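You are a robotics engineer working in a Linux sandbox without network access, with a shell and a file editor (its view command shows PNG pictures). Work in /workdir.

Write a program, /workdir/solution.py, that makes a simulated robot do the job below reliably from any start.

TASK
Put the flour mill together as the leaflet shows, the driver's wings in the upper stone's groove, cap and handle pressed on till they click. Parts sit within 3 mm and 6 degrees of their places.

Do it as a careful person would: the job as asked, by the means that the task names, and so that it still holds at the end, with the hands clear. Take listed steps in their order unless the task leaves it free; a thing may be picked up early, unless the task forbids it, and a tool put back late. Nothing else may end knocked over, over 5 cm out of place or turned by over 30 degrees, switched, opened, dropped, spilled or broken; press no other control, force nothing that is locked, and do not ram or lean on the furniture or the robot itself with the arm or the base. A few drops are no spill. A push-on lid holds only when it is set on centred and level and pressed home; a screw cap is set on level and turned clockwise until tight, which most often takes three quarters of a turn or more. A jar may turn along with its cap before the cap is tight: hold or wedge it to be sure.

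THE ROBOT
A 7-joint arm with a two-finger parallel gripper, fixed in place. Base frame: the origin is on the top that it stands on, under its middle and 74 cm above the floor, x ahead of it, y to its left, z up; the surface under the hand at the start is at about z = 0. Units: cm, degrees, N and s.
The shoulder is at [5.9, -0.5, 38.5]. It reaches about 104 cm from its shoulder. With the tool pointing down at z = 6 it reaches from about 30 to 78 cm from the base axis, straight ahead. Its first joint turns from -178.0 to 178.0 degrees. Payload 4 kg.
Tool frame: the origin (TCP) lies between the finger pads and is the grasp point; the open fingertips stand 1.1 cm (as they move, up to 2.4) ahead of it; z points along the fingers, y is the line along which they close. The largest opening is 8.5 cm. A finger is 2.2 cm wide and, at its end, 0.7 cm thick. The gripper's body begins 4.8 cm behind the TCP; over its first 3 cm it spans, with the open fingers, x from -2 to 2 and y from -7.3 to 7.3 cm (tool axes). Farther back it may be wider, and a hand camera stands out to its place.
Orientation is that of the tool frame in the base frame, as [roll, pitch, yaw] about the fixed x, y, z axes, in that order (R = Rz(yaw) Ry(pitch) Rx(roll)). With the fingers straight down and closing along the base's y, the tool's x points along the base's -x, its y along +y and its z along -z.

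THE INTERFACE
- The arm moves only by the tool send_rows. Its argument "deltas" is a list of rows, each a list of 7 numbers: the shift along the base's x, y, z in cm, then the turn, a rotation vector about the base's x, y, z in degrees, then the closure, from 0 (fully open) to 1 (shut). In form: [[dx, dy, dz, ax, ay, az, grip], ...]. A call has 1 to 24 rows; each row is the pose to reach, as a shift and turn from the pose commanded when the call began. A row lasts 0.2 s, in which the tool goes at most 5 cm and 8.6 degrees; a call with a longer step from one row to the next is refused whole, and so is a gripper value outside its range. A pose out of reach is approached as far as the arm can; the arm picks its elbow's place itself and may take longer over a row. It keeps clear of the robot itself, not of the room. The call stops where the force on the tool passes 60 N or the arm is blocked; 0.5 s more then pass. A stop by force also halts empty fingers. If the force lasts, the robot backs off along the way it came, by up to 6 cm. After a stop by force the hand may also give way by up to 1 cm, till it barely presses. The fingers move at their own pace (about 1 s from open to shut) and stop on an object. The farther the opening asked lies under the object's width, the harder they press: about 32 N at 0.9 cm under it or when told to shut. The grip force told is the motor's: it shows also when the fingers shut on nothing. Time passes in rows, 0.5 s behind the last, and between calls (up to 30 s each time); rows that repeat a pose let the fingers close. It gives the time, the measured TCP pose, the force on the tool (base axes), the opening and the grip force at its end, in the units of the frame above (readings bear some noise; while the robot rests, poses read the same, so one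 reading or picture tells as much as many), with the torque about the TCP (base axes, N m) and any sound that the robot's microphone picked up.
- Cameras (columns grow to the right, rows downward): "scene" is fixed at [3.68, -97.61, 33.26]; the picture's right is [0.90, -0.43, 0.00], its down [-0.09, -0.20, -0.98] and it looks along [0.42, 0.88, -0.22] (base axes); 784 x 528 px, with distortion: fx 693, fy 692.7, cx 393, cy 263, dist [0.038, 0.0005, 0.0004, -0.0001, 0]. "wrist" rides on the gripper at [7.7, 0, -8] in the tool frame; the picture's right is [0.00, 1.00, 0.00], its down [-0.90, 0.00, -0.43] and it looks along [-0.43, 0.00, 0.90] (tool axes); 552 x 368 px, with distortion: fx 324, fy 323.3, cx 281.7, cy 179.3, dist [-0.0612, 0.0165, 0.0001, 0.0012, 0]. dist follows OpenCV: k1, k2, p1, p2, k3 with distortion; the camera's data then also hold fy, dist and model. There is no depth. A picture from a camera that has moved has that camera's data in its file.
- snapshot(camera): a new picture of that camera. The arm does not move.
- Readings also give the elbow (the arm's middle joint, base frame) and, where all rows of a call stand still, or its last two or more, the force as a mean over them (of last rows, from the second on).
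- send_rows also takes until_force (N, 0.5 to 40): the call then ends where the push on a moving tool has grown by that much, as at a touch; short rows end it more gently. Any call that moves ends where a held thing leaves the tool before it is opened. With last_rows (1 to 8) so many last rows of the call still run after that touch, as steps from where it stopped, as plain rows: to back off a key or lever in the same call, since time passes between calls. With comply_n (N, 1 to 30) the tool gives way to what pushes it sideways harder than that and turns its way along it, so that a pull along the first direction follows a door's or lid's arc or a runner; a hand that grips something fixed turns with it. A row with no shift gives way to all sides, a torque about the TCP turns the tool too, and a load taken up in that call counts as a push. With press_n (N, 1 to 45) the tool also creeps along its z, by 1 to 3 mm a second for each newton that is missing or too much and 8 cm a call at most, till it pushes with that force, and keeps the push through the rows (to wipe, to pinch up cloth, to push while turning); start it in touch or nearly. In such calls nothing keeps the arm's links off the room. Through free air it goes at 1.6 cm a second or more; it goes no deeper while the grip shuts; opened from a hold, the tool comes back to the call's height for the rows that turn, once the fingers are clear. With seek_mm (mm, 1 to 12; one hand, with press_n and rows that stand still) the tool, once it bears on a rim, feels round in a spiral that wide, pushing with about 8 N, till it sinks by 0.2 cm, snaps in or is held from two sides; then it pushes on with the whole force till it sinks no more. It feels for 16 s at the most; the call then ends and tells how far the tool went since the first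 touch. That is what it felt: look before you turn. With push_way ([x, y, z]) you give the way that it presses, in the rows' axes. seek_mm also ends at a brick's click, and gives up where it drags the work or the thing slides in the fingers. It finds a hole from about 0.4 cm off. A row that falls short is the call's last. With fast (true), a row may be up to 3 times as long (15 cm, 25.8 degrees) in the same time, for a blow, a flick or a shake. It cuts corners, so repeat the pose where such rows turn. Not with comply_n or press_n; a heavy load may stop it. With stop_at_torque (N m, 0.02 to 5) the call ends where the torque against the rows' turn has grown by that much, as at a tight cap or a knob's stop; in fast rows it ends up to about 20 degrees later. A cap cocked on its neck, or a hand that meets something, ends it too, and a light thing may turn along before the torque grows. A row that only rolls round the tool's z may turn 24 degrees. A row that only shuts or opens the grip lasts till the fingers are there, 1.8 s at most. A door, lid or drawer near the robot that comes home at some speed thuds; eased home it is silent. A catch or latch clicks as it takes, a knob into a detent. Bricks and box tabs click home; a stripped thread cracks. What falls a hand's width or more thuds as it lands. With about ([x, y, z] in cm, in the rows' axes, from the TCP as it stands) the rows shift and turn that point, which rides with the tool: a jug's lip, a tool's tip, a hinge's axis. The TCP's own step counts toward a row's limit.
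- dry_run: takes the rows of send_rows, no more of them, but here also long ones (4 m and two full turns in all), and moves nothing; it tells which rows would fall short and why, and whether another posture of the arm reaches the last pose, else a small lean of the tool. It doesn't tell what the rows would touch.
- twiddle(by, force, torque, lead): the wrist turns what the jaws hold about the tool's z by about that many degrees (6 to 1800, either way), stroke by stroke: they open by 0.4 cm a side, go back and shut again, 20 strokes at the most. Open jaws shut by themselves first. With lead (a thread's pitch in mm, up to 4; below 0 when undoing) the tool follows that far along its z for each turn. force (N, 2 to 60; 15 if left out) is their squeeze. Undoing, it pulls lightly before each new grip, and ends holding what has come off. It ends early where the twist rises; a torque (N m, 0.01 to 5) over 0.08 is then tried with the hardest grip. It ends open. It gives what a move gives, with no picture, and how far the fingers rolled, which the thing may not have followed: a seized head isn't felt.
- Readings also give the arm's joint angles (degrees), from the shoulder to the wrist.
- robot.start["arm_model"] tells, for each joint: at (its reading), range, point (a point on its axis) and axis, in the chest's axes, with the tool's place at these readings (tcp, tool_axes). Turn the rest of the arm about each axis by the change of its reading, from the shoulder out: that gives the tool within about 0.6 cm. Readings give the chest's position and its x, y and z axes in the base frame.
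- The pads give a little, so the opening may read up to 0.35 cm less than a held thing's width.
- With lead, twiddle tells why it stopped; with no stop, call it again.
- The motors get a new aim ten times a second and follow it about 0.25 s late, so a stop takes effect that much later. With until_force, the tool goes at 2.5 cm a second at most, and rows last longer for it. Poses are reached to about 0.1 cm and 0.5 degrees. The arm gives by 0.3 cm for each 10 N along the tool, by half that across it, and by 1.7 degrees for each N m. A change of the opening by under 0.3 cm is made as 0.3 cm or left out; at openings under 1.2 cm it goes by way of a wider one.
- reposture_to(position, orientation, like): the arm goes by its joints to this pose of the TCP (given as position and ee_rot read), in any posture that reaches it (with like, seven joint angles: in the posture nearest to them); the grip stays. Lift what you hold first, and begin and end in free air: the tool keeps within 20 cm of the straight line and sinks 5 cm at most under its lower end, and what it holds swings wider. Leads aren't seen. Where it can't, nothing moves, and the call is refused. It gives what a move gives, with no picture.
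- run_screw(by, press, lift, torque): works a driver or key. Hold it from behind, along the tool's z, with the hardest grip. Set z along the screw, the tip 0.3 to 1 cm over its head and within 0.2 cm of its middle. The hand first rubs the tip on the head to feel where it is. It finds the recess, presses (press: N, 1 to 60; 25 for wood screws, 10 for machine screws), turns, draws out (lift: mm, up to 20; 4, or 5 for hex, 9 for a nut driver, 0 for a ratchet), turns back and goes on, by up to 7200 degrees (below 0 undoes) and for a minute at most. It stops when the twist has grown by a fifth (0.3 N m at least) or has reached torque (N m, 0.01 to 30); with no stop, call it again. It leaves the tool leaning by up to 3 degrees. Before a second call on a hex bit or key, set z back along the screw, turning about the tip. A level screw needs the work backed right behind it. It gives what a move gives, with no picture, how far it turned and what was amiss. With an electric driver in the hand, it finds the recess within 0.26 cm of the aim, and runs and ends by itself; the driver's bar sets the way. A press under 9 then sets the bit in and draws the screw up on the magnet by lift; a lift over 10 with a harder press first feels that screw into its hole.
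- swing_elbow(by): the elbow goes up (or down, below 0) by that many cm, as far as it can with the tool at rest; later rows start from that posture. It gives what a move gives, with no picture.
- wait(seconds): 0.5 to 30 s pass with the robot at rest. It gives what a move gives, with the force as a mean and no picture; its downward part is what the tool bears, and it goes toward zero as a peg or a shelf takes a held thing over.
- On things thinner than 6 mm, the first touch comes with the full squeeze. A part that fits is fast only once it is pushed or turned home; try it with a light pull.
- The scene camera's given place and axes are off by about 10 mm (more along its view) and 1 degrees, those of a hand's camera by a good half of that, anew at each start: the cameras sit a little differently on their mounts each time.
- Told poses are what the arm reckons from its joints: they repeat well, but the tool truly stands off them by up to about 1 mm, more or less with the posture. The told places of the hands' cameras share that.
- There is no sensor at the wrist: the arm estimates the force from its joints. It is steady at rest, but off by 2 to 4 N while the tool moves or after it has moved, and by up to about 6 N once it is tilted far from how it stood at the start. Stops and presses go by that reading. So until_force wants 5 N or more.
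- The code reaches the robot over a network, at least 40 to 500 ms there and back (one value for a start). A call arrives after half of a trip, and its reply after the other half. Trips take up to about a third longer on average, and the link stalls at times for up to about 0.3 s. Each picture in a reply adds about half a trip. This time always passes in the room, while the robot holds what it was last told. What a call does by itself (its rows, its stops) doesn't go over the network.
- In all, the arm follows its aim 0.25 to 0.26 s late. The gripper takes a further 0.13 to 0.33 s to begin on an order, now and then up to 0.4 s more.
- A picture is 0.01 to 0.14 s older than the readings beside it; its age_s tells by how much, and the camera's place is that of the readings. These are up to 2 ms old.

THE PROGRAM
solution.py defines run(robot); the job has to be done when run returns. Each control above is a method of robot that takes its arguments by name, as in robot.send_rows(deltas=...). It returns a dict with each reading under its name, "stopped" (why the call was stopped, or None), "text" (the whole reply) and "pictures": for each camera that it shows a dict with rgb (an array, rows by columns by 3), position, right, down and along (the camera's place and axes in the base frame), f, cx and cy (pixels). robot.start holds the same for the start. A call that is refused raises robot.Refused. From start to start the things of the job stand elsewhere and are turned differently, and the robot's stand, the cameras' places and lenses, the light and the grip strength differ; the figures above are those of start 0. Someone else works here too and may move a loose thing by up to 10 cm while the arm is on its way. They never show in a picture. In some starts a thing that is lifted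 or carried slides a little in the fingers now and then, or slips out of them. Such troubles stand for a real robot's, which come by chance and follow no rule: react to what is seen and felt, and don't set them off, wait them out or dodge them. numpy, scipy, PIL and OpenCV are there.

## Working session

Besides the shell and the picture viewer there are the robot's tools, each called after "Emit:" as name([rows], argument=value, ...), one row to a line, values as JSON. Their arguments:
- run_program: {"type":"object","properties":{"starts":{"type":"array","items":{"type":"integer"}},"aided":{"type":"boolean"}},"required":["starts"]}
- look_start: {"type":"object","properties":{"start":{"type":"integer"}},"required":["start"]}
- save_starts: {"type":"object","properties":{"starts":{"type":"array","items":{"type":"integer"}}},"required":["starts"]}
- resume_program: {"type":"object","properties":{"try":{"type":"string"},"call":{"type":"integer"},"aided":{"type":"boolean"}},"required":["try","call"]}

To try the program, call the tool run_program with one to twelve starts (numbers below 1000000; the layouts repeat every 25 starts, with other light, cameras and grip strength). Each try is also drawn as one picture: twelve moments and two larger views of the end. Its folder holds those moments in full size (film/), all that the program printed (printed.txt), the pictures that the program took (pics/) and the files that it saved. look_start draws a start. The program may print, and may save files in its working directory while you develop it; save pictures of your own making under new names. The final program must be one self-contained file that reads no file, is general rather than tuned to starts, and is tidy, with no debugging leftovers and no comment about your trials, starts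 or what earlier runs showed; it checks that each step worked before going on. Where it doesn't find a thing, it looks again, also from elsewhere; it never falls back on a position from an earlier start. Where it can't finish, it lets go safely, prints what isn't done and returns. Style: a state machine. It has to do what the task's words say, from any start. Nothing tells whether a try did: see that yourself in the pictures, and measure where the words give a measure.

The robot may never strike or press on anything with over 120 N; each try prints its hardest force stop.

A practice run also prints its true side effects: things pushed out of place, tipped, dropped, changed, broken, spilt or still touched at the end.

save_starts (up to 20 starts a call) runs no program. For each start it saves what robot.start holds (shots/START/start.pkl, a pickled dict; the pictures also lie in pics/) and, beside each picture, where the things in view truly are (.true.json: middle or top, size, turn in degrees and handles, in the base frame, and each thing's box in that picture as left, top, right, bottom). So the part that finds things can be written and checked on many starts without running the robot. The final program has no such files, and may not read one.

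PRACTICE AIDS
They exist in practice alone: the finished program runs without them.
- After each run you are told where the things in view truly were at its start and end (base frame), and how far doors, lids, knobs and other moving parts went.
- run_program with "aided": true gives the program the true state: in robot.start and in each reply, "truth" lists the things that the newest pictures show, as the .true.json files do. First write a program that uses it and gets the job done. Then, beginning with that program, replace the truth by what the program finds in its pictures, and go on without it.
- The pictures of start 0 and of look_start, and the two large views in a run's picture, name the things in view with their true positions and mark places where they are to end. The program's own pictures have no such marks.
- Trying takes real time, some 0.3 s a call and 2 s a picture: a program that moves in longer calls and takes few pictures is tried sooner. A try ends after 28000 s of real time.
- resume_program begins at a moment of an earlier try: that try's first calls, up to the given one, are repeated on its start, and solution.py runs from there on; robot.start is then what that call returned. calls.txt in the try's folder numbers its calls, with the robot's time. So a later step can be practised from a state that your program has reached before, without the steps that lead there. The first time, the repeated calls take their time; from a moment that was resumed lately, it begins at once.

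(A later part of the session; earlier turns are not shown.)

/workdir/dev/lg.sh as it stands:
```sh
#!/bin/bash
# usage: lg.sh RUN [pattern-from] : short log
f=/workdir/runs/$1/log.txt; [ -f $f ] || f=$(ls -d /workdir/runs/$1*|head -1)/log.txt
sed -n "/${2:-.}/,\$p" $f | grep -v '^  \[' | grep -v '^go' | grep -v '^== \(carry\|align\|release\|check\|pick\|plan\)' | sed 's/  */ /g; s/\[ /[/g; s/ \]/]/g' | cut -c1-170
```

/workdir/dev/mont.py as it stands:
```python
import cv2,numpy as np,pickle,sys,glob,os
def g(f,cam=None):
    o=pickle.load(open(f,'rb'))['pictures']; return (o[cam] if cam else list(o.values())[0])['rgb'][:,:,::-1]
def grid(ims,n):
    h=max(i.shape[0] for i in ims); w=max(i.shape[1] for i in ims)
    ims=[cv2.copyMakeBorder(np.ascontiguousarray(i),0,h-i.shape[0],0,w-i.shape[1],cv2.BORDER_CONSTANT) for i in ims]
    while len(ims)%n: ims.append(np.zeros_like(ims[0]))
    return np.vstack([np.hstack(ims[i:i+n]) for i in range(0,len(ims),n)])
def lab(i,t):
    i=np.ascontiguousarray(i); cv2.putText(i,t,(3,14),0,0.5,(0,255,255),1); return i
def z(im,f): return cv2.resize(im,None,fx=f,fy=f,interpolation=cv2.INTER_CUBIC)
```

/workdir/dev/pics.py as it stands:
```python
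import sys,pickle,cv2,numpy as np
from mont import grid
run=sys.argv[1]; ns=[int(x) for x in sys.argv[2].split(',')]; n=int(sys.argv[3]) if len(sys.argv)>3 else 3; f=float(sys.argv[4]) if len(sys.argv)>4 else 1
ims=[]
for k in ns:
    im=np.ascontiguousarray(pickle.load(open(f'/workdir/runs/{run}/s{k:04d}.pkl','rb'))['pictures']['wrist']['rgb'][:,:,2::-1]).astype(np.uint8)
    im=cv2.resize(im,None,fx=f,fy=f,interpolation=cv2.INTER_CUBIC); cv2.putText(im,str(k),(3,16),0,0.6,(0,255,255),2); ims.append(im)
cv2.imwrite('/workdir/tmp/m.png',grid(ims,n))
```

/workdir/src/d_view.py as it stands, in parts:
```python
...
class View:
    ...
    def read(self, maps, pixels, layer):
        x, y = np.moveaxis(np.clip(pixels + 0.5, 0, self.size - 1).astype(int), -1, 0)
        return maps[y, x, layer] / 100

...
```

```bash
cd /workdir && for s in 4 6 8 9 11 12; do echo "### $s"; grep '^seek\|^socket\|^mount\|^wall' runs/028_start$s/log.txt | head -20 | cut -c1-150; done; grep snap runs/028_start6/log.txt | head -24 | tr -d '\n'
```

```text
### 4
seek leaflet 0.7 at [ 38.41 -14.83  13.23] yaw 137.2 tilt 0.4 ERR [ 0.31  0.17 -0.07] y0.2 t0
seek housing 0.6 at [57.    8.59  3.44] yaw 132.5 tilt 0.1 ERR [ 0.    0.29 -0.06] y0.5 t0
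mount [-0.32  0.09 -0.15 -0.22  0.45  0.2 ] [0.64] at [57.03  8.37  3.43] yaw 132.0 tilt 0.0 ERR [ 0.03  0.07 -0.07] y0.0 t0
seek board 0.55 at [38.64 25.16  0.4 ] yaw 134.8 tilt 0.1 ERR [0.14 0.06 0.  ] y-0.2 t0
seek board 0.46 at [ 74.7  -12.09   0.37] yaw 132.9 tilt 0.3 ERR [ 0.1  -0.09  0.  ] y-0.1 t0
wall 58.67
seek leaflet 0.72 at [ 38.33 -14.88  13.38] yaw 137.1 tilt 0.4 ERR [0.23 0.12 0.08] y0.1 t0
socket [0.39 0.13 0.13 0.1  0.1  0.06 0.09 0.1 ] at [26.53 21.66  8.64] yaw 134.9 tilt 0.1 ERR [ 0.03  0.06 -0.16] y-0.1 t0
seek hopper 0.63 at [38.2  14.83  3.35] yaw 4.9 tilt 0.4 ERR [0.   0.03 0.05] y0.0 t0
seek bed stone 0.62 at [77.32  3.68  1.96] yaw 0.1 tilt 0.6 ERR [ 0.12  0.08 -0.14] y0.0 t1
seek runner stone 0.5 at [ 95.45 -12.11   1.84] yaw 129.4 tilt 9.4 ERR [ 0.15 -0.01 -0.06] y0.4 t0
seek bar 0.6 at [50.04 27.75  1.64] yaw 135.0 tilt 3.3 ERR [ 0.04 -0.05 -0.26] y0.0 t3
seek driver 0.56 at [45.79 23.1   2.07] yaw 67.6 tilt 0.5 ERR [ 0.09 -0.   -0.13] y-0.4 t1
seek cap 0.79 at [30.24 28.18  1.88] yaw 3.5 tilt 6.6 ERR [ 0.04 -0.02 -0.12] y0.0 t7
seek hoop 0.19 at [ 77.98 -23.95   3.85] yaw -0.6 tilt 1.0 ERR [1.78 0.25 0.15] y0.0 t1 ***
seek drawer 0.56 at [66.39 -9.21  2.83] yaw -54.5 tilt 0.1 ERR [-0.01 -0.01 -0.07] y-0.5 t0
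seek crank 0.51 at [36.11 31.8   2.38] yaw 134.8 tilt 0.5 ERR [ 0.11 -0.   -0.12] y-0.2 t1
seek spring 0.51 at [35.38 26.32  2.56] yaw 1.4 tilt 3.6 ERR [-0.02  0.02 -0.04] y0.0 t4
seek handle 0.53 at [41.73 49.4   1.11] yaw 95.2 tilt 78.7 ERR [ 0.13  0.   -0.09] y0.0 t-6
### 6
seek leaflet 0.7 at [ 38.85 -22.88  13.63] yaw 133.9 tilt 0.1 ERR [ 0.15 -0.28  0.33] y-0.1 t0
seek housing 0.62 at [54.25  2.63  3.82] yaw 134.6 tilt 0.1 ERR [ 0.45 -0.27  0.32] y-0.4 t0 ***
mount [-0.4  -0.76  0.67 -0.29 -0.03 -0.67] [0.65] at [53.84  2.94  3.46] yaw 135.3 tilt 0.2 ERR [ 0.04  0.04 -0.04] y0.3 t0
seek board 0.47 at [34.99 21.61  0.36] yaw 135.2 tilt 0.2 ERR [-0.01  0.01  0.  ] y0.2 t0
seek board 0.4 at [ 73.81 -14.57   0.39] yaw 128.8 tilt 0.2 ERR [0.21 0.03 0.  ] y-0.2 t0
wall 59.4
seek leaflet 0.74 at [ 38.97 -22.49  13.24] yaw 134.5 tilt 0.2 ERR [ 0.27  0.11 -0.06] y0.5 t0
socket [0.4  0.12 0.14 0.08 0.11 0.08 0.12 0.16] at [22.95 18.08  8.59] yaw 135.2 tilt 0.3 ERR [-0.05  0.08 -0.21] y0.2 t0
seek hopper 0.63 at [34.72 11.36  3.29] yaw -2.4 tilt 0.3 ERR [ 0.12  0.06 -0.01] y0.0 t0
seek bed stone 0.68 at [72.44 -2.96  2.03] yaw -1.8 tilt 0.3 ERR [ 0.04  0.04 -0.07] y0.0 t0
seek runner stone 0.55 at [ 90.66 -15.93   2.03] yaw 8.1 tilt 0.4 ERR [ 0.26  0.07 -0.07] y1.1 t0
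seek bar 0.61 at [49.62 21.2   1.36] yaw 141.7 tilt 4.7 ERR [ 0.12  0.2  -0.04] y0.7 t-0
seek driver 0.62 at [42.82 18.11  2.23] yaw 135.5 tilt 0.3 ERR [0.02 0.11 0.03] y0.5 t0
seek cap 0.83 at [33.93 32.5   1.85] yaw 1.0 tilt 2.8 ERR [ 0.03  0.1  -0.15] y0.0 t3
seek hoop 0.21 at [ 59.61 -12.42   6.65] yaw -176.9 tilt 90.4 ERR [-17.19  12.78   2.95] y0.0 t90 ***
seek drawer 0.56 at [ 61.08 -12.6    2.82] yaw 89.2 tilt 0.1 ERR [ 0.18  0.   -0.08] y0.2 t0
seek crank 0.54 at [40.86 39.44  2.03] yaw 164.3 tilt 9.4 ERR [-0.04  0.14 -0.07] y0.3 t-4
seek spring 0.62 at [28.13 27.73  2.46] yaw -1.0 tilt 5.6 ERR [-0.07  0.03 -0.14] y0.0 t6
seek handle 0.55 at [45.63 34.76  1.57] yaw 101.8 tilt 97.3 ERR [ 0.03  0.06 -0.03] y0.0 t-6
seek hoop 0.24 at [58.04 -3.47 11.85] yaw 42.7 tilt 88.2 ERR [-18.76  21.73   8.15] y0.0 t88 ***
### 8
seek leaflet 0.69 at [ 36.65 -12.16  13.27] yaw 133.5 tilt 0.4 ERR [ 0.55  0.44 -0.03] y0.5 t0 ***
seek housing 0.56 at [58.46  8.55  3.33] yaw 137.8 tilt 0.1 ERR [ 0.36  0.75 -0.17] y0.8 t0 ***
mount [-0.42  0.43 -0.17 -0.13  0.28  0.08] [0.65] at [58.21  7.88  3.67] yaw 137.5 tilt 0.0 ERR [0.11 0.08 0.17] y0.5 t0
seek board 0.42 at [37.04 23.67  0.51] yaw 135.1 tilt 0.2 ERR [-1.46 -1.43  0.  ] y0.1 t0 ***
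seek board 0.34 at [ 76.73 -13.98   0.57] yaw 136.2 tilt 0.1 ERR [0.23 0.02 0.  ] y0.2 t0
wall 60.75
seek leaflet 0.74 at [ 36.28 -12.42  13.45] yaw 133.4 tilt 0.4 ERR [0.18 0.18 0.15] y0.4 t0
socket [0.23 0.14 0.08 0.1  0.12 0.08 0.16 0.18] at [26.13 20.95  8.79] yaw 135.1 tilt 0.2 ERR [-0.37 -0.65 -0.01] y0.1 t0 ***
seek hopper 0.65 at [38.2  14.93  3.42] yaw 0.9 tilt 0.2 ERR [0.   0.03 0.12] y0.0 t0
seek bed stone 0.64 at [74.32  0.29  2.29] yaw -3.9 tilt 0.2 ERR [0.02 0.09 0.19] y0.0 t0
seek runner stone 0.53 at [90.51 -9.65  2.28] yaw 135.6 tilt 0.3 ERR [0.11 0.05 0.18] y-0.4 t0
seek bar 0.59 at [53.93 30.4   1.93] yaw 128.7 tilt 0.5 ERR [0.03 0.1  0.03] y-0.3 t0
seek driver 0.6 at [48.41 19.62  2.37] yaw 104.6 tilt 0.7 ERR [0.01 0.12 0.17] y-0.4 t1
seek cap 0.65 at [45.84 38.87  1.72] yaw -0.8 tilt 7.3 ERR [ 0.14  0.27 -0.28] y0.0 t7
seek hoop 0.33 at [ 80.96 -26.     3.79] yaw -1.1 tilt 8.6 ERR [-0.24  0.9   0.09] y0.0 t9 ***
seek drawer 0.56 at [ 63.17 -12.85   3.01] yaw -116.7 tilt 0.3 ERR [0.07 0.05 0.11] y0.3 t0
seek crank 0.56 at [36.09 31.97  2.64] yaw 135.1 tilt 0.9 ERR [0.09 0.17 0.14] y0.1 t1
seek spring 0.61 at [40.23 25.18  2.7 ] yaw 0.3 tilt 3.2 ERR [0.03 0.08 0.1 ] y0.0 t3
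seek handle 0.36 at [ 79.37 -22.57   1.88] yaw 116.4 tilt 85.4 ERR [ 36.17 -65.77   0.18] y0.0 t-23 ***
### 9
seek leaflet 0.69 at [ 36.85 -11.81  13.  ] yaw 132.7 tilt 0.2 ERR [ 0.25  0.69 -0.3 ] y0.7 t0 ***
seek housing 0.56 at [51.14 10.91  3.14] yaw 138.2 tilt 0.0 ERR [-0.06  0.61 -0.36] y0.2 t0 ***
mount [-0.08 -0.03 -0.77 -0.51  0.64 -0.46] [0.64] at [51.38 10.31  3.63] yaw 138.2 tilt 0.1 ERR [0.18 0.01 0.13] y0.2 t0
seek board 0.48 at [35.   28.59  0.47] yaw 135.6 tilt 0.1 ERR [-0.   -0.01  0.  ] y0.6 t0
seek board 0.46 at [72.27 -8.27  0.45] yaw 134.4 tilt 0.4 ERR [0.37 0.13 0.  ] y0.4 t0
wall 58.33
seek leaflet 0.7 at [ 37.03 -12.55  13.26] yaw 132.7 tilt 0.3 ERR [ 0.43 -0.05 -0.04] y0.7 t0
socket [0.37 0.13 0.09 0.12 0.12 0.07 0.07 0.11] at [22.95 24.97  8.7 ] yaw 135.5 tilt 0.1 ERR [-0.05 -0.13 -0.1 ] y0.5 t0
seek hopper 0.64 at [34.71 18.36  3.16] yaw -0.4 tilt 0.7 ERR [ 0.11 -0.04 -0.14] y0.0 t1
seek bed stone 0.55 at [76.1   4.59  2.4 ] yaw -0.1 tilt 0.4 ERR [0.1  0.19 0.3 ] y0.0 t0
seek runner stone 0.39 at [92.71 -8.68  1.8 ] yaw 29.0 tilt 9.4 ERR [ 0.31  0.22 -0.1 ] y0.0 t0
seek bar 0.61 at [53.74 28.28  1.15] yaw 150.9 tilt 5.5 ERR [ 0.04  0.28 -0.25] y0.9 t1
seek driver 0.54 at [42.97 30.43  2.18] yaw 152.4 tilt 1.3 ERR [ 0.07  0.13 -0.02] y1.4 t1
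seek cap 0.68 at [40.37 47.12  0.83] yaw -1.7 tilt 6.4 ERR [-0.03  0.12 -0.17] y0.0 t6
seek hoop 0.22 at [62.85 -6.47  7.  ] yaw 44.1 tilt 89.9 ERR [-12.05  11.03   3.3 ] y0.0 t90 ***
seek drawer 0.56 at [62.48 -7.2   3.05] yaw 134.3 tilt 0.2 ERR [0.28 0.1  0.15] y0.3 t0
seek crank 0.54 at [27.58 34.62  2.62] yaw 73.9 tilt 1.6 ERR [0.08 0.02 0.12] y0.9 t2
seek spring 0.49 at [33.16 29.1   2.55] yaw -2.1 tilt 6.9 ERR [ 0.06  0.1  -0.05] y0.0 t7
seek handle 0.32 at [ 72.56 -21.88   2.78] yaw -112.1 tilt 76.3 ERR [ 32.96 -62.98   0.58] y0.0 t-9 ***
### 11
seek leaflet 0.69 at [36.38 14.24 14.25] yaw 51.8 tilt 0.6 ERR [0.18 0.04 0.95] y0.8 t1 ***
seek housing 0.54 at [ 52.89 -11.11   4.38] yaw 45.7 tilt 0.0 ERR [0.49 0.19 0.88] y0.7 t0 ***
mount [-0.43  0.02  1.04 -0.28 -0.09 -0.02] [0.64] at [ 52.45 -11.35   3.61] yaw 45.4 tilt 0.1 ERR [ 0.05 -0.05  0.11] y0.4 t0
seek board 0.43 at [71.14  7.61  0.55] yaw 45.3 tilt 0.1 ERR [0.04 0.21 0.  ] y0.3 t0
seek board 0.41 at [ 33.31 -31.39   0.49] yaw 48.5 tilt 0.1 ERR [ 0.11 -0.19  0.  ] y0.5 t0
wall 60.25
seek leaflet 0.76 at [36.37 14.02 13.48] yaw 51.5 tilt 0.5 ERR [ 0.17 -0.18  0.18] y0.5 t0
socket [0.37 0.1  0.09 0.09 0.12 0.11 0.08 0.1 ] at [67.57 19.6   8.81] yaw 45.3 tilt 0.1 ERR [0.07 0.2  0.01] y0.3 t0
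seek hopper 0.62 at [59.37  5.48  3.45] yaw -4.0 tilt 0.4 ERR [0.07 0.08 0.15] y0.0 t0
seek bed stone 0.57 at [ 44.71 -33.73   2.27] yaw -1.3 tilt 1.3 ERR [ 0.21 -0.03  0.17] y0.0 t1
seek runner stone 0.57 at [ 25.64 -42.62   2.2 ] yaw 10.2 tilt 0.5 ERR [ 0.04 -0.12  0.1 ] y0.2 t1
seek bar 0.63 at [71.35 -6.33  1.87] yaw 165.5 tilt 2.4 ERR [ 0.15  0.07 -0.03] y0.5 t2
seek driver 0.61 at [67.68 14.71  2.37] yaw 44.3 tilt 0.2 ERR [-0.02  0.11  0.17] y0.3 t0
seek cap 0.75 at [85.82 -1.57  1.05] yaw -1.9 tilt 3.7 ERR [0.12 0.13 0.05] y0.0 t4
seek hoop 0.6 at [ 17.91 -25.09   3.75] yaw 1.4 tilt 9.4 ERR [ 0.01 -0.09  0.15] y0.0 t-1
seek drawer 0.57 at [ 32.31 -16.65   2.98] yaw 112.6 tilt 0.4 ERR [ 0.11 -0.15  0.08] y0.6 t0
seek crank 0.54 at [77.85 10.02  2.61] yaw 45.3 tilt 2.3 ERR [0.05 0.12 0.11] y0.3 t2
seek spring 0.22 at [ -8.65 -34.35   1.28] yaw 1.3 tilt 97.9 ERR [-79.75 -47.45  -1.32] y0.0 t98 ***
seek handle 0.62 at [74.85 17.35  2.41] yaw 92.7 tilt 82.2 ERR [-0.05  0.05  0.21] y0.0 t-3
seek spring 0.33 at [49.18 -9.61 11.66] yaw -6.9 tilt 92.8 ERR [-22.02 -22.61   9.06] y0.0 t93 ***
### 12
seek leaflet 0.68 at [ 36.87 -11.84  13.16] yaw 137.4 tilt 0.4 ERR [ 0.37  0.36 -0.14] y0.4 t0
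seek housing 0.6 at [52.77  7.63  3.11] yaw 133.3 tilt 0.1 ERR [-0.03  0.63 -0.39] y0.3 t0 ***
mount [ 0.32  0.06 -0.14 -0.64 -0.4   0.  ] [0.68] at [52.69  7.02  3.54] yaw 133.5 tilt 0.1 ERR [-0.11  0.02  0.04] y0.5 t0
seek board 0.43 at [72.25 -9.19  0.4 ] yaw 134.4 tilt 0.2 ERR [ 0.05 -0.09  0.  ] y0.4 t0
seek board 0.4 at [34.9  28.64  0.46] yaw 135.0 tilt 0.2 ERR [-0.1   0.04  0.  ] y0.0 t0
wall 61.17
seek leaflet 0.71 at [ 36.61 -12.21  13.46] yaw 137.3 tilt 0.7 ERR [ 0.11 -0.01  0.16] y0.3 t1
socket [0.13 0.12 0.11 0.08 0.38 0.12 0.09 0.1 ] at [22.86 25.14  8.74] yaw 135.0 tilt 0.2 ERR [-0.14  0.04 -0.06] y0.0 t0
seek hopper 0.61 at [34.54 18.38  3.34] yaw -1.2 tilt 0.2 ERR [-0.06 -0.02  0.04] y0.0 t0
seek bed stone 0.67 at [78.23 -3.47  2.09] yaw -2.4 tilt 1.5 ERR [-0.07 -0.07 -0.01] y0.0 t2
seek runner stone 0.51 at [ 88.66 -14.23   1.87] yaw 114.7 tilt 9.8 ERR [ 0.06 -0.13 -0.03] y-0.3 t-0
seek bar 0.65 at [48.38 35.07  1.88] yaw 130.3 tilt 1.9 ERR [-0.02  0.07 -0.02] y0.3 t2
seek driver 0.63 at [46.19 22.43  2.23] yaw 28.5 tilt 0.4 ERR [-0.11  0.03  0.03] y-0.5 t0
seek cap 0.81 at [41.03 32.7   1.95] yaw -0.9 tilt 1.0 ERR [-0.07  0.   -0.05] y0.0 t1
seek hoop 0.57 at [ 74.71 -26.57   3.65] yaw -0.1 tilt 6.8 ERR [-0.19 -0.17  0.15] y0.0 t-1
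seek drawer 0.57 at [ 61.37 -11.49   2.93] yaw 107.9 tilt 0.3 ERR [-0.03 -0.09  0.03] y-0.1 t0
seek crank 0.55 at [29.99 38.06  2.45] yaw 39.8 tilt 0.8 ERR [-0.11 -0.04 -0.05] y-0.2 t1
seek spring 0.29 at [ 70.89 -59.3    1.4 ] yaw -142.9 tilt 107.1 ERR [ 41.59 -87.9   -1.2 ] y0.0 t107 ***
seek handle 0.64 at [38.7  43.14  2.21] yaw -149.7 tilt 82.7 ERR [-0.    0.04  0.01] y0.0 t-2
seek runner stone 0.53 at [ 95.35 -14.89   1.  ] yaw 120.2 tilt 0.7 ERR [ 0.05 -0.09 -0.1 ] y0.2 t1
  [7] snap  [10] snap  [13] snap  [16] snap  [19] snap  [22] snap  [25] snap  [29] snap  [34] snap  [37] snap  [41] snap  [45] snap  [50] snap  [53] snap  [57] snap  [60] snap  [64] snap  [67] snap  [71] snap  [76] snap  [80] snap  [time] 19:27:55 cpu 110 sim 203 send_rows 88 wait 15 snapshot 12  [83] snap  [87] snap
```

```bash
cd /workdir && python dev/pics.py 028_start6 7,10,13,16,19,22,67,71,76,80,53,57 3 0.8; grep -c . runs/028_start6/log.txt
```

```text
828
```

View /workdir/tmp/m.png

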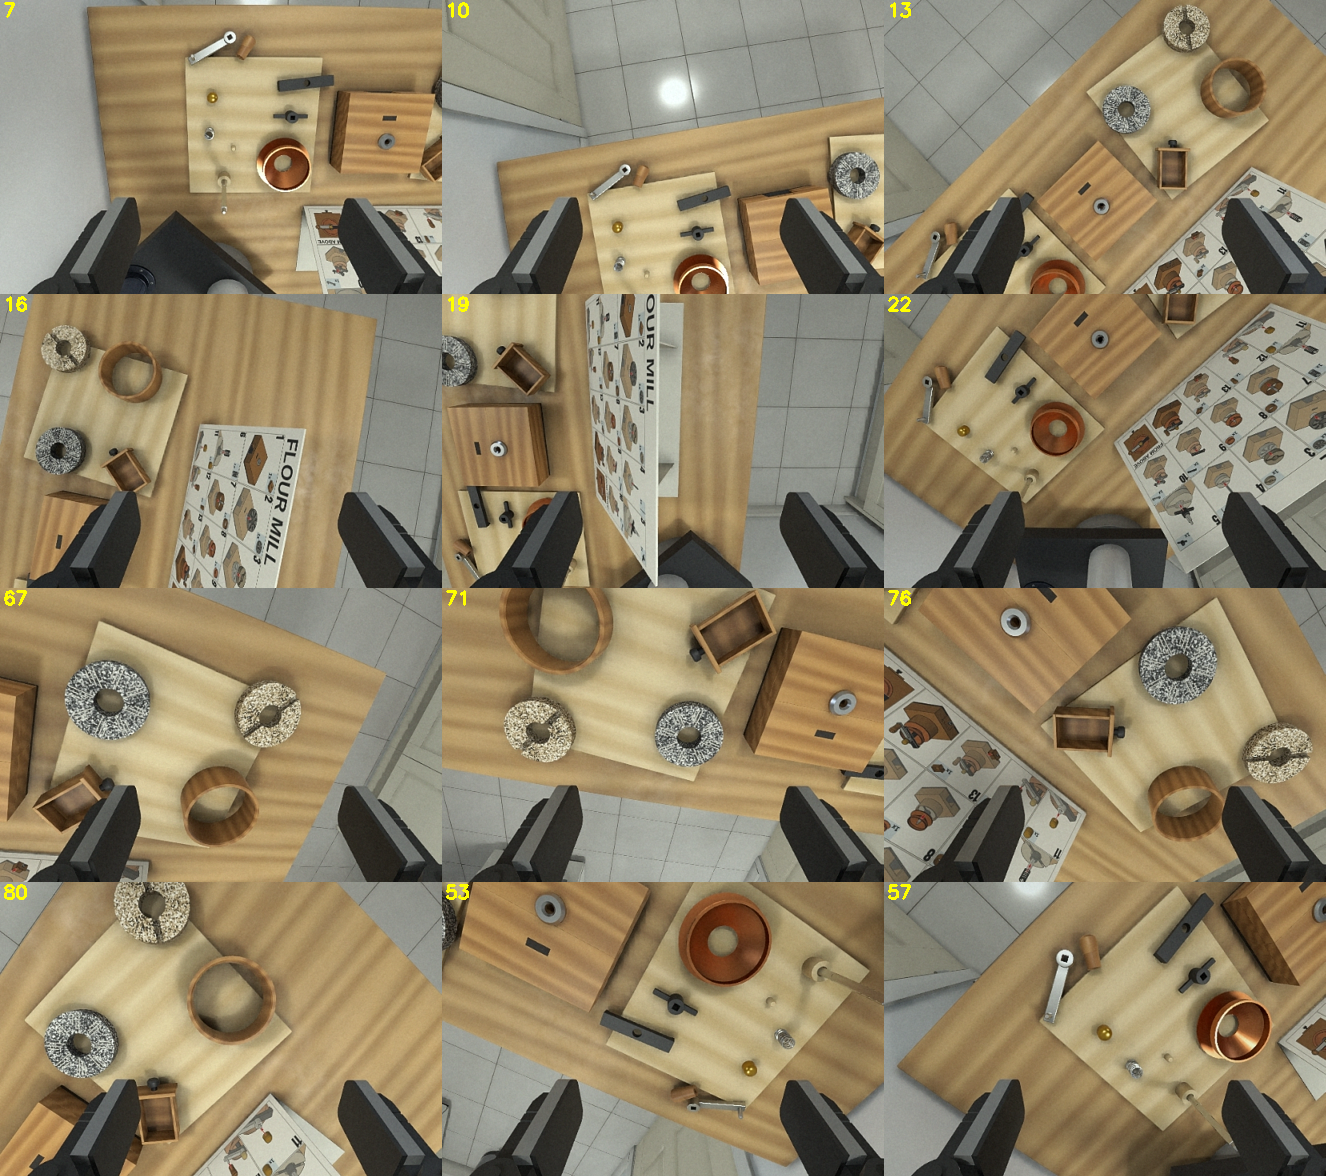

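```bash
cd /workdir && grep -B6 -A1 'fell short' runs/028_start6/log.txt | cut -c1-250; echo; dev/lg.sh 028_start10 'measure driver' | sed -n 1,60p
```

```text
go [ 40.46  40.6   28.87   0.     0.   -48.62] over 28.87 1
  [479]  11x[-26.94,3.62,-0.04,-0.23,0.2,23.29,0.0] p=[36.93,26.22,28.88] F=[0.5,1.3,1.6] w=8.52 q=[170,-59,83,106,58,87,-106]  
  [480] wait seconds=0.5 p=[36.94,26.24,28.86] F=[0.5,1.4,1.8] w=8.52 q=[170,-59,83,106,58,88,-106]  ['mean force: [0.46,1.41,1.78]']
  [481] snap
go [ 60.47  62.77  28.87   0.     0.   -66.92] over 28.87 1
  [482]  12x[0.06,28.28,0.02,0.08,-0.03,1.61,0.0] p=[37.85,29.7,28.89] F=[-1.7,1.3,-0.5] w=8.52 q=[176,-52,95,100,53,79,-99]  ['out of reach,approached as far as the arm can: row 3 (row 3: joint 1 at its end (1 is at the shoulder); short by 0.4 cm an
!! setback locate stopped on the way: it fell short
== recover hoop
--
go [ 40.46  40.6   28.87   0.     0.   -48.62] over 28.87 1
  [511]  11x[-26.9,3.54,-0.02,-0.07,0.17,23.31,0.0] p=[36.87,26.26,28.89] F=[-1.2,-0.9,2.0] w=8.52 q=[172,-64,78,106,62,93,-109]  
  [512] wait seconds=0.5 p=[36.87,26.24,28.88] F=[-0.9,-1.1,2.1] w=8.52 q=[172,-64,78,106,62,93,-109]  ['mean force: [-0.89,-1.09,2.11]']
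  [513] snap
go [ 60.47  62.77  28.87   0.     0.   -66.92] over 28.87 1
  [514]  12x[0.08,28.29,0.0,0.03,0.09,1.69,0.0] p=[38.08,29.84,29.0] F=[-0.9,1.2,1.4] w=8.52 q=[175,-55,91,100,56,83,-101]  ['out of reach,approached as far as the arm can: row 4 (row 4: joint 1 at its end (1 is at the shoulder); short by 3.0 cm and 
!! setback locate stopped on the way: it fell short
== give_up hoop

measure driver 0.65 at [66.2 -2.99 2.03] yaw 50.1 tilt 0.0 ERR [-0.1 0.01 -0.17] y-0.9 t0
plan 2.0 [0.6 0. 3.74] 0.25 [-3.3 59.92 4.57 16.05 -11.94 53.36] 4.36 1.91 [-11.05 45.55 13.39 16.08 -11.83 53.78] 4.36 False
before pick [0.57] [0.14 0.03 0. 0.03 0.02 0.06]
gripped 2.32 2.36 [-0.07 0.05 -0.]
held 0.42 [0.07 -0.01 0.01 0.06 -0.39 0.06] at [51.28 -8.28 24.01] yaw -139.2 tilt 0.2 ERR [0.08 0.02 -0.19] y-1.2 t0
held 0.48 [0.02 0. 0.03 0.35 0.02 -0.07] at [51.23 -8.37 21.98] yaw -139.8 tilt 0.0 ERR [0.13 -0.07 -0.12] y-0.8 t0
guide [0.] [0. 0. 0. 0. 0. 0.] at [51.21 -8.31 11.65] yaw 40.4 tilt 0.2 ERR [0.01 0.09 -0.15] y-6.6 t0
== insert driver
 descend False 8.22 [0. 0. 0. 0. 0. 0.] [-1.6 1.2 2.4] 0
held 0.39 [0. -0. 0.01 0.2 0.02 -0.04] at [51.22 -8.29 19.06] yaw -139.8 tilt 0.2 ERR [0.12 0.01 -0.14] y-0.8 t0
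 descend False 0.83 [-0.04 0.04 -0. 0. 0. 0.5] [-1.2 0.2 2.5] 0
held 0.24 [0.01 -0.01 0.01 0.1 -0.74 0.83] at [51.17 -8.26 11.7] yaw -136.5 tilt 0.9 ERR [0.17 0.04 -0.1] y-0.5 t1
 descend False 0.79 [-0.04 0.04 -0. 0. 0. 0.5] [-0.4 1.5 1.4] 0
 descend False 0.77 [0.01 -0.08 0. -0. -0. -1.] [-1.4 0.8 1.6] 0
 descend False 0.79 [0.06 0.08 -0. 0. 0. 0.] [-2.5 -0.2 1.9] 0
 descend False 0.83 [-0.12 -0.02 0. 0. 0. 2.] [-0.8 1.9 2.6] 0
 descend False 0.82 [0.11 -0.07 0. -0. -0. -2.5] [-0.7 1.4 2.2] 0
 descend False 0.79 [-0.04 0.14 -0. 0. 0. 0.] [-1.3 0.1 2.6] 0
 descend False 0.79 [-0.07 -0.14 0. 0. 0. 3.5] [-2.2 1.4 0.3] 0
 descend False 0.8 [0.16 0.06 -0. -0. -0. -4.] [-1.2 1.4 1.8] 0
held 0.27 [-0.01 -0.01 0.01 0.15 -0.32 -0.26] at [51.36 -8.31 11.66] yaw -141.6 tilt 0.3 ERR [0.06 -0.11 -0.14] y0.4 t0
 descend False 0.81 [-0.17 0.07 -0. 0. 0. 0.] [-0.5 0.1 1.2] 0
 descend False 0.85 [0.08 -0.17 0. 0. 0. 5.] [-2.1 1.3 2.1] 0
 descend False 0.82 [0.06 0.19 -0. -0. -0. -5.] [-2.3 0.1 2.4] 0
 descend False 0.82 [-0.18 -0.1 0. 0. 0. 0.] [-1. 0.5 1.5] 0
 descend False 0.82 [0.21 -0.05 0. 0. 0. 5.] [-2.2 0.4 2.4] 0
 descend False 0.81 [-0.13 0.18 -0. -0. -0. -5.] [1.3 -0.4 0.9] 0
!! setback insert it does not go in
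== recover driver
held 0.44 [0. 0.02 0.01 0.62 0.27 -0.91] at [51.15 -8.28 23.96] yaw -140.5 tilt 0.7 ERR [0.05 0.02 -0.14] y-0.5 t1
held 0.49 [0.01 -0. 0.01 0.22 0.12 -0.02] at [51.26 -8.3 21.96] yaw -140.0 tilt 0.3 ERR [0.16 -0. -0.14] y-1.0 t0
guide [0.] [0. 0. 0. 0. 0. 0.] at [51.21 -8.31 11.65] yaw 40.4 tilt 0.2 ERR [0.01 0.09 -0.15] y-1.6 t0
== insert driver
 descend False 0.8 [0. 0. 0. 0. 0. 0.] [-1.1 0.7 2.7] 0
held 0.29 [-0. 0.01 0. 0.15 -0.35 -0.12] at [51.16 -8.28 11.68] yaw -137.7 tilt 0.2 ERR [0.06 0.02 -0.12] y-0.7 t-1
 descend False 0.84 [-0.04 0.04 -0. 0. 0. 0.5] [-1.9 1.6 3.3] 0
 descend False 0.05 [0.01 -0.08 0. -0. -0. -1.] [-0.3 0. 1.5] 0
mill [0.45] at [52. -9.25 3.35] yaw 42.8 tilt 0.1 ERR [0. 0.05 -0.15] y-1.2 t0
spindle [0.04 -0.03 4. -0.47 -1.07 -2.57] at [51.05 -8.37 11.65] yaw 40.2 tilt 1.2 ERR [0.05 0.03 -0.15] y-2.8 t0
check 0.38 [0.21 0.05] at [51. -8.38 10.82] yaw -138.2 tilt 0.5 ERR [-0. 0.02 -0.18] y-1.2 t0
== locate driver
measure spring 0.55 at [85.7 4.93 2.31] yaw 2.1 tilt 0.0 ERR [0.1 0.23 -0.29] y0.0 t0
plan 0.2 [-0.4 0. 3.4] 0.71 [3.69 79.51 4.13 -15.73 -25.54 148.37] 4.06 0.86 [-10.13 46.23 15.45 -18.47 23.67 37.88] 4.06 False
before pick [0.48] [0.08 -0.02 0. 0.02 0. 0.01]
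gripped 2.12 2.06 [-0.06 -0.04 -0.05]
held 0.35 [0.01 -0.03 -0.01 -0.19 -0.41 0.03] at [50.82 -8.53 24.36] yaw -154.7 tilt 0.5 ERR [-0.18 -0.13 -0.24] y0.0 t1
held 0.41 [0. -0.02 -0.01 -0.1 -0.39 0.04] at [50.78 -8.46 22.38] yaw -154.7 tilt 0.4 ERR [-0.12 -0.16 -0.22] y0.0 t0
guide [0.39] [-0.03 -0.2 0.01 0.66 -0.1 0.24] at [51.04 -8.48 11.66] yaw 40.4 tilt 1.6 ERR [0.04 -0.08 -0.14] y-2.6 t1
== insert spring
 descend False -0.14 [0. 0. 0. 0. 0. 0.] [-0.9 1.4 3.8] 0
mill [0.48] at [51.96 -9.27 3.35] yaw 42.6 tilt 0.1 ERR [-0.04 0.03 -0.15] y-1.4 t0
spindle [0.03 -0.05 4.02 -0.22 -0.45 -2.89] at [51.1 -8.37 11.67] yaw 39.7 tilt 0.5 ERR [-0. -0.07 -0.13] y-3.3 t0
check 0.45 [0.08 0.12] at [51.1 -8.31 13.72] yaw -153.3 tilt 2.0 ERR [0. -0.01 -0.08] y0.0 t2
== locate spring
measure hoop 0.6 at [21.16 -28.06 3.54] yaw -1.7 tilt 0.0 ERR [-0.04 -0.06 -0.16] y0.0 t0
plan 0.2 [-0.41 5.47 5.91] 0.56 [-71.52 31.33 6.75 2.7 29.88 -5.16] 2.74 0.73 [-17.22 44.52 14.16 7.8 28.94 -15.18] 2.04 False
before pick [0.52] [-0.11 -0.03 0. -0.12 0.11 0.01]
gripped 0.76 0.74 [-0.04 0.06 -0.07]
held 0.43 [-0.09 -0.01 0.01 0.29 -0.35 -0.03] at [50.95 -8.34 25.57] yaw 147.4 tilt 0.7 ERR [-0.05 -0.04 -0.13] y0.0 t-0
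held 0.5 [-0.02 -0.01 0. 0.07 0.01 0.] at [51.06 -8.38 23.43] yaw 147.4 tilt 0.2 ERR [-0.14 -0.08 -0.07] y0.0 t0
```

```bash
cd /workdir && for s in 0 5; do grep -B7 -A22 '^!! setback' runs/028_start$s/log.txt | grep -v 'wait\|snap$\|\[time' | cut -c1-200; echo ------; done
```

```text
  [263]  3x[0.0,0.0,0.0,0.0,0.0,0.0,1.0] p=[83.26,9.0,4.65] F=[2.6,-0.8,1.2] w=2.11 q=[-2,77,3,44,-39,47,-101]  ['mean force: [2.65,-0.73,1.06]']
gripped 2.11 2.06 [-0.04 -0.03  0.01]
  [264]  11x[-0.0,0.0,6.0,0.0,0.0,0.0,1.0] p=[83.28,9.05,10.71] F=[1.1,-1.4,-1.6] w=2.11 q=[-1,72,4,46,-38,51,-104]  
== carry spring
go [-13.56  46.75  26.66 -23.29  18.96  50.9 ] over 26.66 1
  [265]  24x[-9.91,-9.17,5.37,-28.16,-4.55,51.78,1.0] p=[80.98,6.45,12.1] F=[0.9,0.2,0.9] w=0.0 q=[-1,67,5,51,-33,51,-92] stopped in row 12: the held thing left the tool; the commanded pose is now the
!! setback carry stopped on the way: stopped in row 12: the held thing left the tool; the commanded pose is now the measured one
== recover spring
  [266]  3x[0.0,0.0,0.0,0.0,0.0,0.0,0.66] p=[81.02,6.44,12.11] F=[0.4,-0.2,1.6] w=2.88 q=[-1,67,6,50,-32,51,-93]  ['mean force: [0.39,-0.15,1.49]']
  [267]  8x[-0.64,0.3,5.96,0.0,0.0,0.0,0.66] until_force=15 p=[80.36,6.75,18.11] F=[1.0,-1.7,-0.5] w=2.88 q=[-1,62,6,51,-32,56,-95]  
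  [268]  3x[0.0,0.0,0.0,0.0,0.0,0.0,0.0] p=[80.36,6.75,18.06] F=[1.6,-2.1,0.0] w=8.52 q=[-1,62,6,51,-32,55,-95]  ['mean force: [1.5,-2.07,-0.14]']
== locate spring
go [  4.5   73.5   11.56   0.15 -15.   -89.42] over 11.56 1
  [269]  11x[-1.07,-0.98,-6.5,-25.09,-3.8,25.07,0.0] p=[79.19,5.78,11.56] F=[1.4,-1.1,0.4] w=8.52 q=[10,64,14,55,-16,47,-81]  
go [  5.7   73.28  11.5   -0.16 -15.    74.39] over 11.5 1
  [272]  24x[-0.22,1.05,-0.05,-29.82,-2.54,111.75,0.0] p=[79.01,6.86,11.54] F=[1.6,-0.4,0.4] w=8.52 q=[1,65,-10,55,13,46,18]  
  [273]  14x[-0.1,0.45,-0.02,-12.71,-1.11,47.7,0.0] p=[78.95,7.26,11.51] F=[1.0,-1.1,-0.6] w=8.52 q=[-2,66,-20,55,25,47,61]  
go [  5.38  72.63  11.32  -0.08 -15.   134.7 ] over 11.32 1
  [276]  14x[-0.61,-0.47,-0.17,-15.56,-1.27,58.02,0.0] p=[78.28,6.82,11.37] F=[1.6,-1.7,0.7] w=8.52 q=[-7,68,-32,56,38,50,115]  
measure spring 0.61 at [83.39  7.19  2.55] yaw 0.5 tilt 0.0 ERR [-0.01  0.09 -0.05] y0.0 t0
== plan spring
--
  [600]  3x[0.0,0.0,0.0,0.0,0.0,0.0,1.0] p=[86.02,4.95,4.12] F=[1.6,-0.8,0.4] w=2.57 q=[28,92,76,35,-58,57,-48]  ['mean force: [1.62,-0.8,0.3]']
gripped 2.57 2.6 [ 0.01 -0.05 -0.01]
  [601]  11x[-0.11,-0.11,6.0,0.0,0.0,0.0,1.0] p=[86.02,4.88,10.2] F=[1.2,-1.2,-1.3] w=2.57 q=[29,87,78,37,-58,60,-45]  
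== carry handle
go [ -5.37  51.15  27.87 -43.44 -24.72 119.69] over 27.87 1
  [602]  24x[-15.33,-6.27,9.47,-42.1,38.61,67.93,1.0] p=[81.43,2.7,13.0] F=[2.2,0.0,-1.0] w=0.0 q=[37,82,76,56,-55,54,-10] stopped in row 13: the held thing left the tool; the commanded pose is now th
!! setback carry stopped on the way: stopped in row 13: the held thing left the tool; the commanded pose is now the measured one
== recover handle
  [603]  3x[0.0,0.0,0.0,0.0,0.0,0.0,0.6] p=[81.41,2.69,12.96] F=[2.2,0.1,-0.9] w=3.41 q=[37,82,76,56,-55,54,-10]  ['mean force: [2.28,0.07,-0.95]']
  [604]  8x[0.63,1.44,5.79,0.0,0.0,0.0,0.6] until_force=15 p=[82.03,4.12,18.88] F=[2.2,-1.0,-0.7] w=3.41 q=[37,78,77,52,-51,60,-13]  
  [605]  3x[0.0,0.0,0.0,0.0,0.0,0.0,0.0] p=[82.06,4.1,18.78] F=[2.4,-0.9,-0.7] w=8.52 q=[37,78,77,52,-51,60,-13]  ['mean force: [2.35,-0.81,-0.69]']
== locate handle
go [  0.18  75.36  10.08   0.2  -15.   -74.25] over 10.08 1
  [606]  19x[-0.7,-3.9,-8.71,40.74,-4.13,-47.94,0.0] p=[81.33,0.23,10.09] F=[0.3,-1.6,0.4] w=8.52 q=[19,79,66,49,-72,66,-47]  
go [  1.77  74.96   9.97  -0.22 -15.    74.16] over 9.97 1
  [609]  24x[-0.32,1.59,-0.11,-30.01,-0.44,112.32,0.0] p=[81.03,1.81,9.98] F=[1.4,-0.7,-0.4] w=8.52 q=[19,75,55,50,-62,61,67]  
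  [610]  11x[-0.1,0.46,-0.03,-8.7,-0.15,32.52,0.0] p=[80.93,2.22,9.94] F=[1.1,-0.6,-1.2] w=8.52 q=[18,74,52,50,-58,60,99]  
go [  1.4   74.     9.72  -0.12 -15.   134.53] over 9.72 1
  [613]  14x[-0.93,-0.46,-0.23,-15.59,-0.44,58.06,0.0] p=[79.99,1.84,9.7] F=[0.8,-0.8,-0.3] w=8.52 q=[17,71,44,54,-51,55,159]  
measure handle 0.71 at [85.19  0.79  2.21] yaw -128.4 tilt 80.8 ERR [-0.01 -0.01  0.11] y0.0 t-0
== plan handle
------
before pick [0.68] [-0.02  0.06 -0.01  0.    0.02 -0.  ]
  [540]  2x[-0.01,-0.01,-1.98,-0.04,-0.06,0.07,0.51] until_force=12 p=[34.31,41.6,7.02] F=[-0.3,-0.6,3.5] w=4.2 q=[31,62,-43,94,54,48,-96]  
  [541]  11x[-0.0,0.0,-3.0,0.0,0.0,0.0,0.51] until_force=9 p=[34.38,41.63,4.04] F=[-1.7,0.7,2.8] w=4.2 q=[32,65,-40,93,56,45,-98]  
  [542]  3x[0.0,0.0,0.0,0.0,0.0,0.0,1.0] p=[34.37,41.6,4.05] F=[-0.2,-0.1,1.4] w=2.2 q=[32,64,-40,94,56,45,-98]  ['mean force: [-0.5,0.17,1.61]']
gripped 2.2 2.18 [-0.03 -0.16 -0.01]
  [543]  10x[0.0,-0.0,6.0,0.0,0.0,0.0,1.0] p=[34.43,41.66,10.1] F=[-1.1,-1.0,-0.9] w=0.0 q=[30,59,-45,94,52,50,-95] stopped in row 10: the held thing left the tool; the commanded pose is now the measu
!! setback pick it is not in the fingers
== recover cap
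  [544]  3x[0.0,0.0,0.0,0.0,0.0,0.0,0.65] p=[34.43,41.63,10.11] F=[-0.7,-0.6,-0.9] w=2.99 q=[30,59,-45,94,52,50,-95]  ['mean force: [-0.74,-0.61,-0.88]']
  [545]  8x[-0.0,0.01,6.0,0.0,0.0,0.0,0.65] until_force=15 p=[34.41,41.68,16.15] F=[-1.7,0.2,-0.4] w=2.99 q=[29,53,-48,92,46,56,-91]  
  [546]  3x[0.0,0.0,0.0,0.0,0.0,0.0,0.0] p=[34.4,41.68,16.11] F=[-1.8,0.2,-0.4] w=8.51 q=[29,53,-48,92,46,56,-91]  ['mean force: [-1.73,0.24,-0.39]']
== locate cap
go [ 55.45  50.7   11.05   0.     0.   -59.75] over 11.05 1
  [547]  2x[0.32,0.09,-5.05,0.01,0.4,-5.59,0.0] p=[34.78,41.72,11.05] F=[-1.8,0.7,1.1] w=8.51 q=[30,58,-44,92,49,51,-98]  
go [56.1  50.48 11.05  0.    0.   59.6 ] over 11.05 1
  [550]  24x[-0.55,0.07,0.0,0.04,-0.07,113.98,0.0] p=[34.19,41.79,11.08] F=[-0.9,0.6,2.4] w=8.51 q=[23,68,-64,93,67,64,4]  
  [551]  4x[-0.03,0.0,0.0,-0.0,-0.0,5.94,0.0] p=[34.2,41.78,11.07] F=[-1.5,1.3,2.0] w=8.51 q=[22,68,-65,93,68,65,10]  
go [ 53.11  47.84  10.39  15.66 -14.31 137.59] over 10.39 1
  [554]  24x[0.58,-3.61,-0.67,20.27,-10.34,74.11,0.0] p=[34.79,38.17,10.42] F=[-1.6,-0.1,2.6] w=8.51 q=[0,77,-75,112,87,51,80]  
measure cap 0.8 at [34.78 40.2   2.21] yaw -0.7 tilt 0.0 ERR [-0.12  0.1   0.21] y0.0 t0
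== plan cap
------
```

```bash
cd /workdir && cat > dev/t21.py <<'EOF'
import re,sys,glob,numpy as np
for f in sorted(glob.glob(f'runs/{sys.argv[1]}*/log.txt')):
    q=np.array([[int(x) for x in m.split(',')] for m in re.findall(r'q=\[([-\d,]+)\]',open(f).read())])
    print(f.split('/')[1],len(q),'q1',q[:,0].min(),q[:,0].max(),'q2',q[:,1].min(),q[:,1].max(),'q3',q[:,2].min(),q[:,2].max(),'q5',q[:,4].min(),q[:,4].max(),'q6',q[:,5].min(),q[:,5].max(),'q7',q[:,6].min(),q[:,6].max(), 'short',open(f).read().count('out of reach'))
EOF
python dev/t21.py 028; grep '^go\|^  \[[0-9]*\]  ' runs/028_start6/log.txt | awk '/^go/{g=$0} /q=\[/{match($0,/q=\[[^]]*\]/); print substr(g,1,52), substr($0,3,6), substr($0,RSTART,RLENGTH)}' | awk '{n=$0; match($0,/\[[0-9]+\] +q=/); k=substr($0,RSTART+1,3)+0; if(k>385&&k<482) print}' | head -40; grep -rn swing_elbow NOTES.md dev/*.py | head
```

```text
028_start0 599 q1 -80 61 q2 3 92 q3 -48 102 q5 -74 63 q6 24 104 q7 -122 159 short 0
028_start1 480 q1 -91 42 q2 -2 82 q3 -56 69 q5 -71 63 q6 17 88 q7 -128 115 short 0
028_start10 718 q1 -125 37 q2 6 81 q3 -81 51 q5 -59 55 q6 0 103 q7 -133 141 short 0
028_start11 546 q1 -107 44 q2 -13 64 q3 -51 92 q5 -53 43 q6 19 94 q7 -140 118 short 0
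028_start12 159 q1 -42 32 q2 7 85 q3 -84 30 q5 -13 46 q6 24 102 q7 -134 163 short 0
028_start2 660 q1 -67 35 q2 3 82 q3 -68 69 q5 -68 53 q6 11 99 q7 -141 131 short 0
028_start3 142 q1 -40 48 q2 5 80 q3 -54 53 q5 -70 41 q6 29 94 q7 -128 152 short 0
028_start4 135 q1 -18 76 q2 7 79 q3 -12 65 q5 -52 10 q6 36 94 q7 -110 136 short 0
028_start5 586 q1 -57 55 q2 7 94 q3 -95 18 q5 -18 87 q6 16 111 q7 -148 149 short 0
028_start6 387 q1 -46 176 q2 -71 82 q3 -54 127 q5 -47 77 q6 16 101 q7 -148 117 short 4
028_start8 85 q1 -19 47 q2 1 74 q3 -36 49 q5 -45 22 q6 29 101 q7 -143 109 short 0
028_start9 132 q1 -21 81 q2 7 79 q3 -20 67 q5 -59 11 q6 22 93 q7 -86 128 short 0
go [-21.17  75.35  29.26 -14.62 -15.37 -88.58] over  [386]  q=[-1,65,60,34,-40,78,-80]
go [-22.68  23.44  28.87   0.     0.   -67.32] over  [389]  q=[77,10,112,133,-12,50,-48]
go [ -9.64  52.72  28.87   0.     0.   -65.36] over  [392]  q=[19,43,54,81,-35,74,-38]
go [ -6.09  75.52  29.04   1.59 -14.92 -53.91] over  [395]  q=[4,62,46,34,-44,79,-40]
go [ 21.83  62.02  28.87   0.     0.   -52.58] over  [398]  q=[39,52,44,56,-34,83,-34]
go [ 42.78  42.26  28.87   0.     0.   -35.94] over  [401]  q=[71,26,41,102,-20,59,-16]
go [ 60.47  62.77  28.87   0.     0.   -66.92] over  [404]  q=[75,53,40,52,-31,84,-51]
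go [ 81.58  25.19  28.46   5.26 -14.05 -54.49] over  [407]  q=[75,52,40,49,-30,87,-52]
go [ 81.58  25.19  28.46   5.26 -14.05 -54.49] over  [408]  q=[90,-11,15,137,-6,41,-44]
go [ 81.58  25.19  28.46   5.26 -14.05 -54.49] over  [409]  q=[90,-7,17,141,-9,33,-39]
go [ 81.58  25.19  28.46   5.26 -14.05 -54.49] over  [412]  q=[90,-7,16,141,-9,33,-40]
go [-63.23  40.6   28.87   0.     0.   -48.62] over  [413]  q=[89,-11,14,137,-6,41,-44]
go [-63.23  40.6   28.87   0.     0.   -48.62] over  [414]  q=[28,16,61,115,-20,55,-28]
go [-63.23  40.6   28.87   0.     0.   -48.62] over  [415]  q=[-19,29,66,103,-29,67,-18]
go [-63.23  40.6   28.87   0.     0.   -48.62] over  [416]  q=[-20,32,65,106,-32,64,-15]
go [-53.38  74.33  29.54   1.34 -14.94 -39.86] over  [419]  q=[-41,60,49,39,-46,78,-24]
go [-35.24  63.78  28.87   0.     0.   -39.01] over  [422]  q=[-18,56,49,50,-39,87,-20]
go [-21.17  75.35  29.26 -14.62 -15.37 -88.58] over  [425]  q=[-1,65,59,35,-39,77,-80]
go [-22.68  23.44  28.87   0.     0.   -67.32] over  [428]  q=[78,8,111,133,-10,50,-50]
go [ -9.64  52.72  28.87   0.     0.   -65.36] over  [431]  q=[19,43,53,81,-34,74,-39]
go [ -6.09  75.52  29.04   1.59 -14.92 -53.91] over  [434]  q=[4,62,46,33,-45,79,-40]
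go [ 21.83  62.02  28.87   0.     0.   -52.58] over  [437]  q=[39,52,45,56,-34,83,-34]
go [ 40.46  40.6   28.87   0.     0.   -48.62] over  [440]  q=[73,24,46,106,-21,58,-27]
go [ 60.47  62.77  28.87   0.     0.   -66.92] over  [443]  q=[75,52,39,52,-30,84,-51]
go [ 81.58  25.19  28.46   5.26 -14.05 -54.49] over  [446]  q=[75,51,39,50,-30,87,-52]
go [ 81.58  25.19  28.46   5.26 -14.05 -54.49] over  [447]  q=[89,-11,14,137,-6,41,-44]
go [ 81.58  25.19  28.46   5.26 -14.05 -54.49] over  [448]  q=[90,-7,16,141,-10,33,-39]
go [ 81.58  25.19  28.46   5.26 -14.05 -54.49] over  [451]  q=[90,-7,16,141,-10,33,-39]
go [-63.23  40.6   28.87   0.     0.   -48.62] over  [452]  q=[88,-11,13,137,-6,41,-44]
go [-63.23  40.6   28.87   0.     0.   -48.62] over  [453]  q=[27,16,61,115,-20,55,-27]
go [-63.23  40.6   28.87   0.     0.   -48.62] over  [454]  q=[-19,29,66,103,-29,67,-18]
go [-63.23  40.6   28.87   0.     0.   -48.62] over  [455]  q=[-20,31,64,106,-32,64,-16]
go [-53.38  74.33  29.54   1.34 -14.94 -39.86] over  [458]  q=[-41,60,48,39,-45,77,-24]
go [-35.24  63.78  28.87   0.     0.   -39.01] over  [461]  q=[-19,56,49,49,-38,88,-21]
go [-21.17  75.35  29.26 -14.62 -15.37 -88.58] over  [464]  q=[-1,65,61,34,-41,78,-80]
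go [-22.68  23.44  28.87   0.     0.   -67.32] over  [467]  q=[79,8,112,133,-9,50,-51]
go [ -9.64  52.72  28.87   0.     0.   -65.36] over  [470]  q=[139,-44,126,81,36,72,-91]
go [ -6.09  75.52  29.04   1.59 -14.92 -53.91] over  [473]  q=[159,-65,127,34,48,78,-66]
go [ 21.83  62.02  28.87   0.     0.   -52.58] over  [476]  q=[175,-68,95,56,69,98,-83]
go [ 40.46  40.6   28.87   0.     0.   -48.62] over  [479]  q=[170,-59,83,106,58,87,-106]
```

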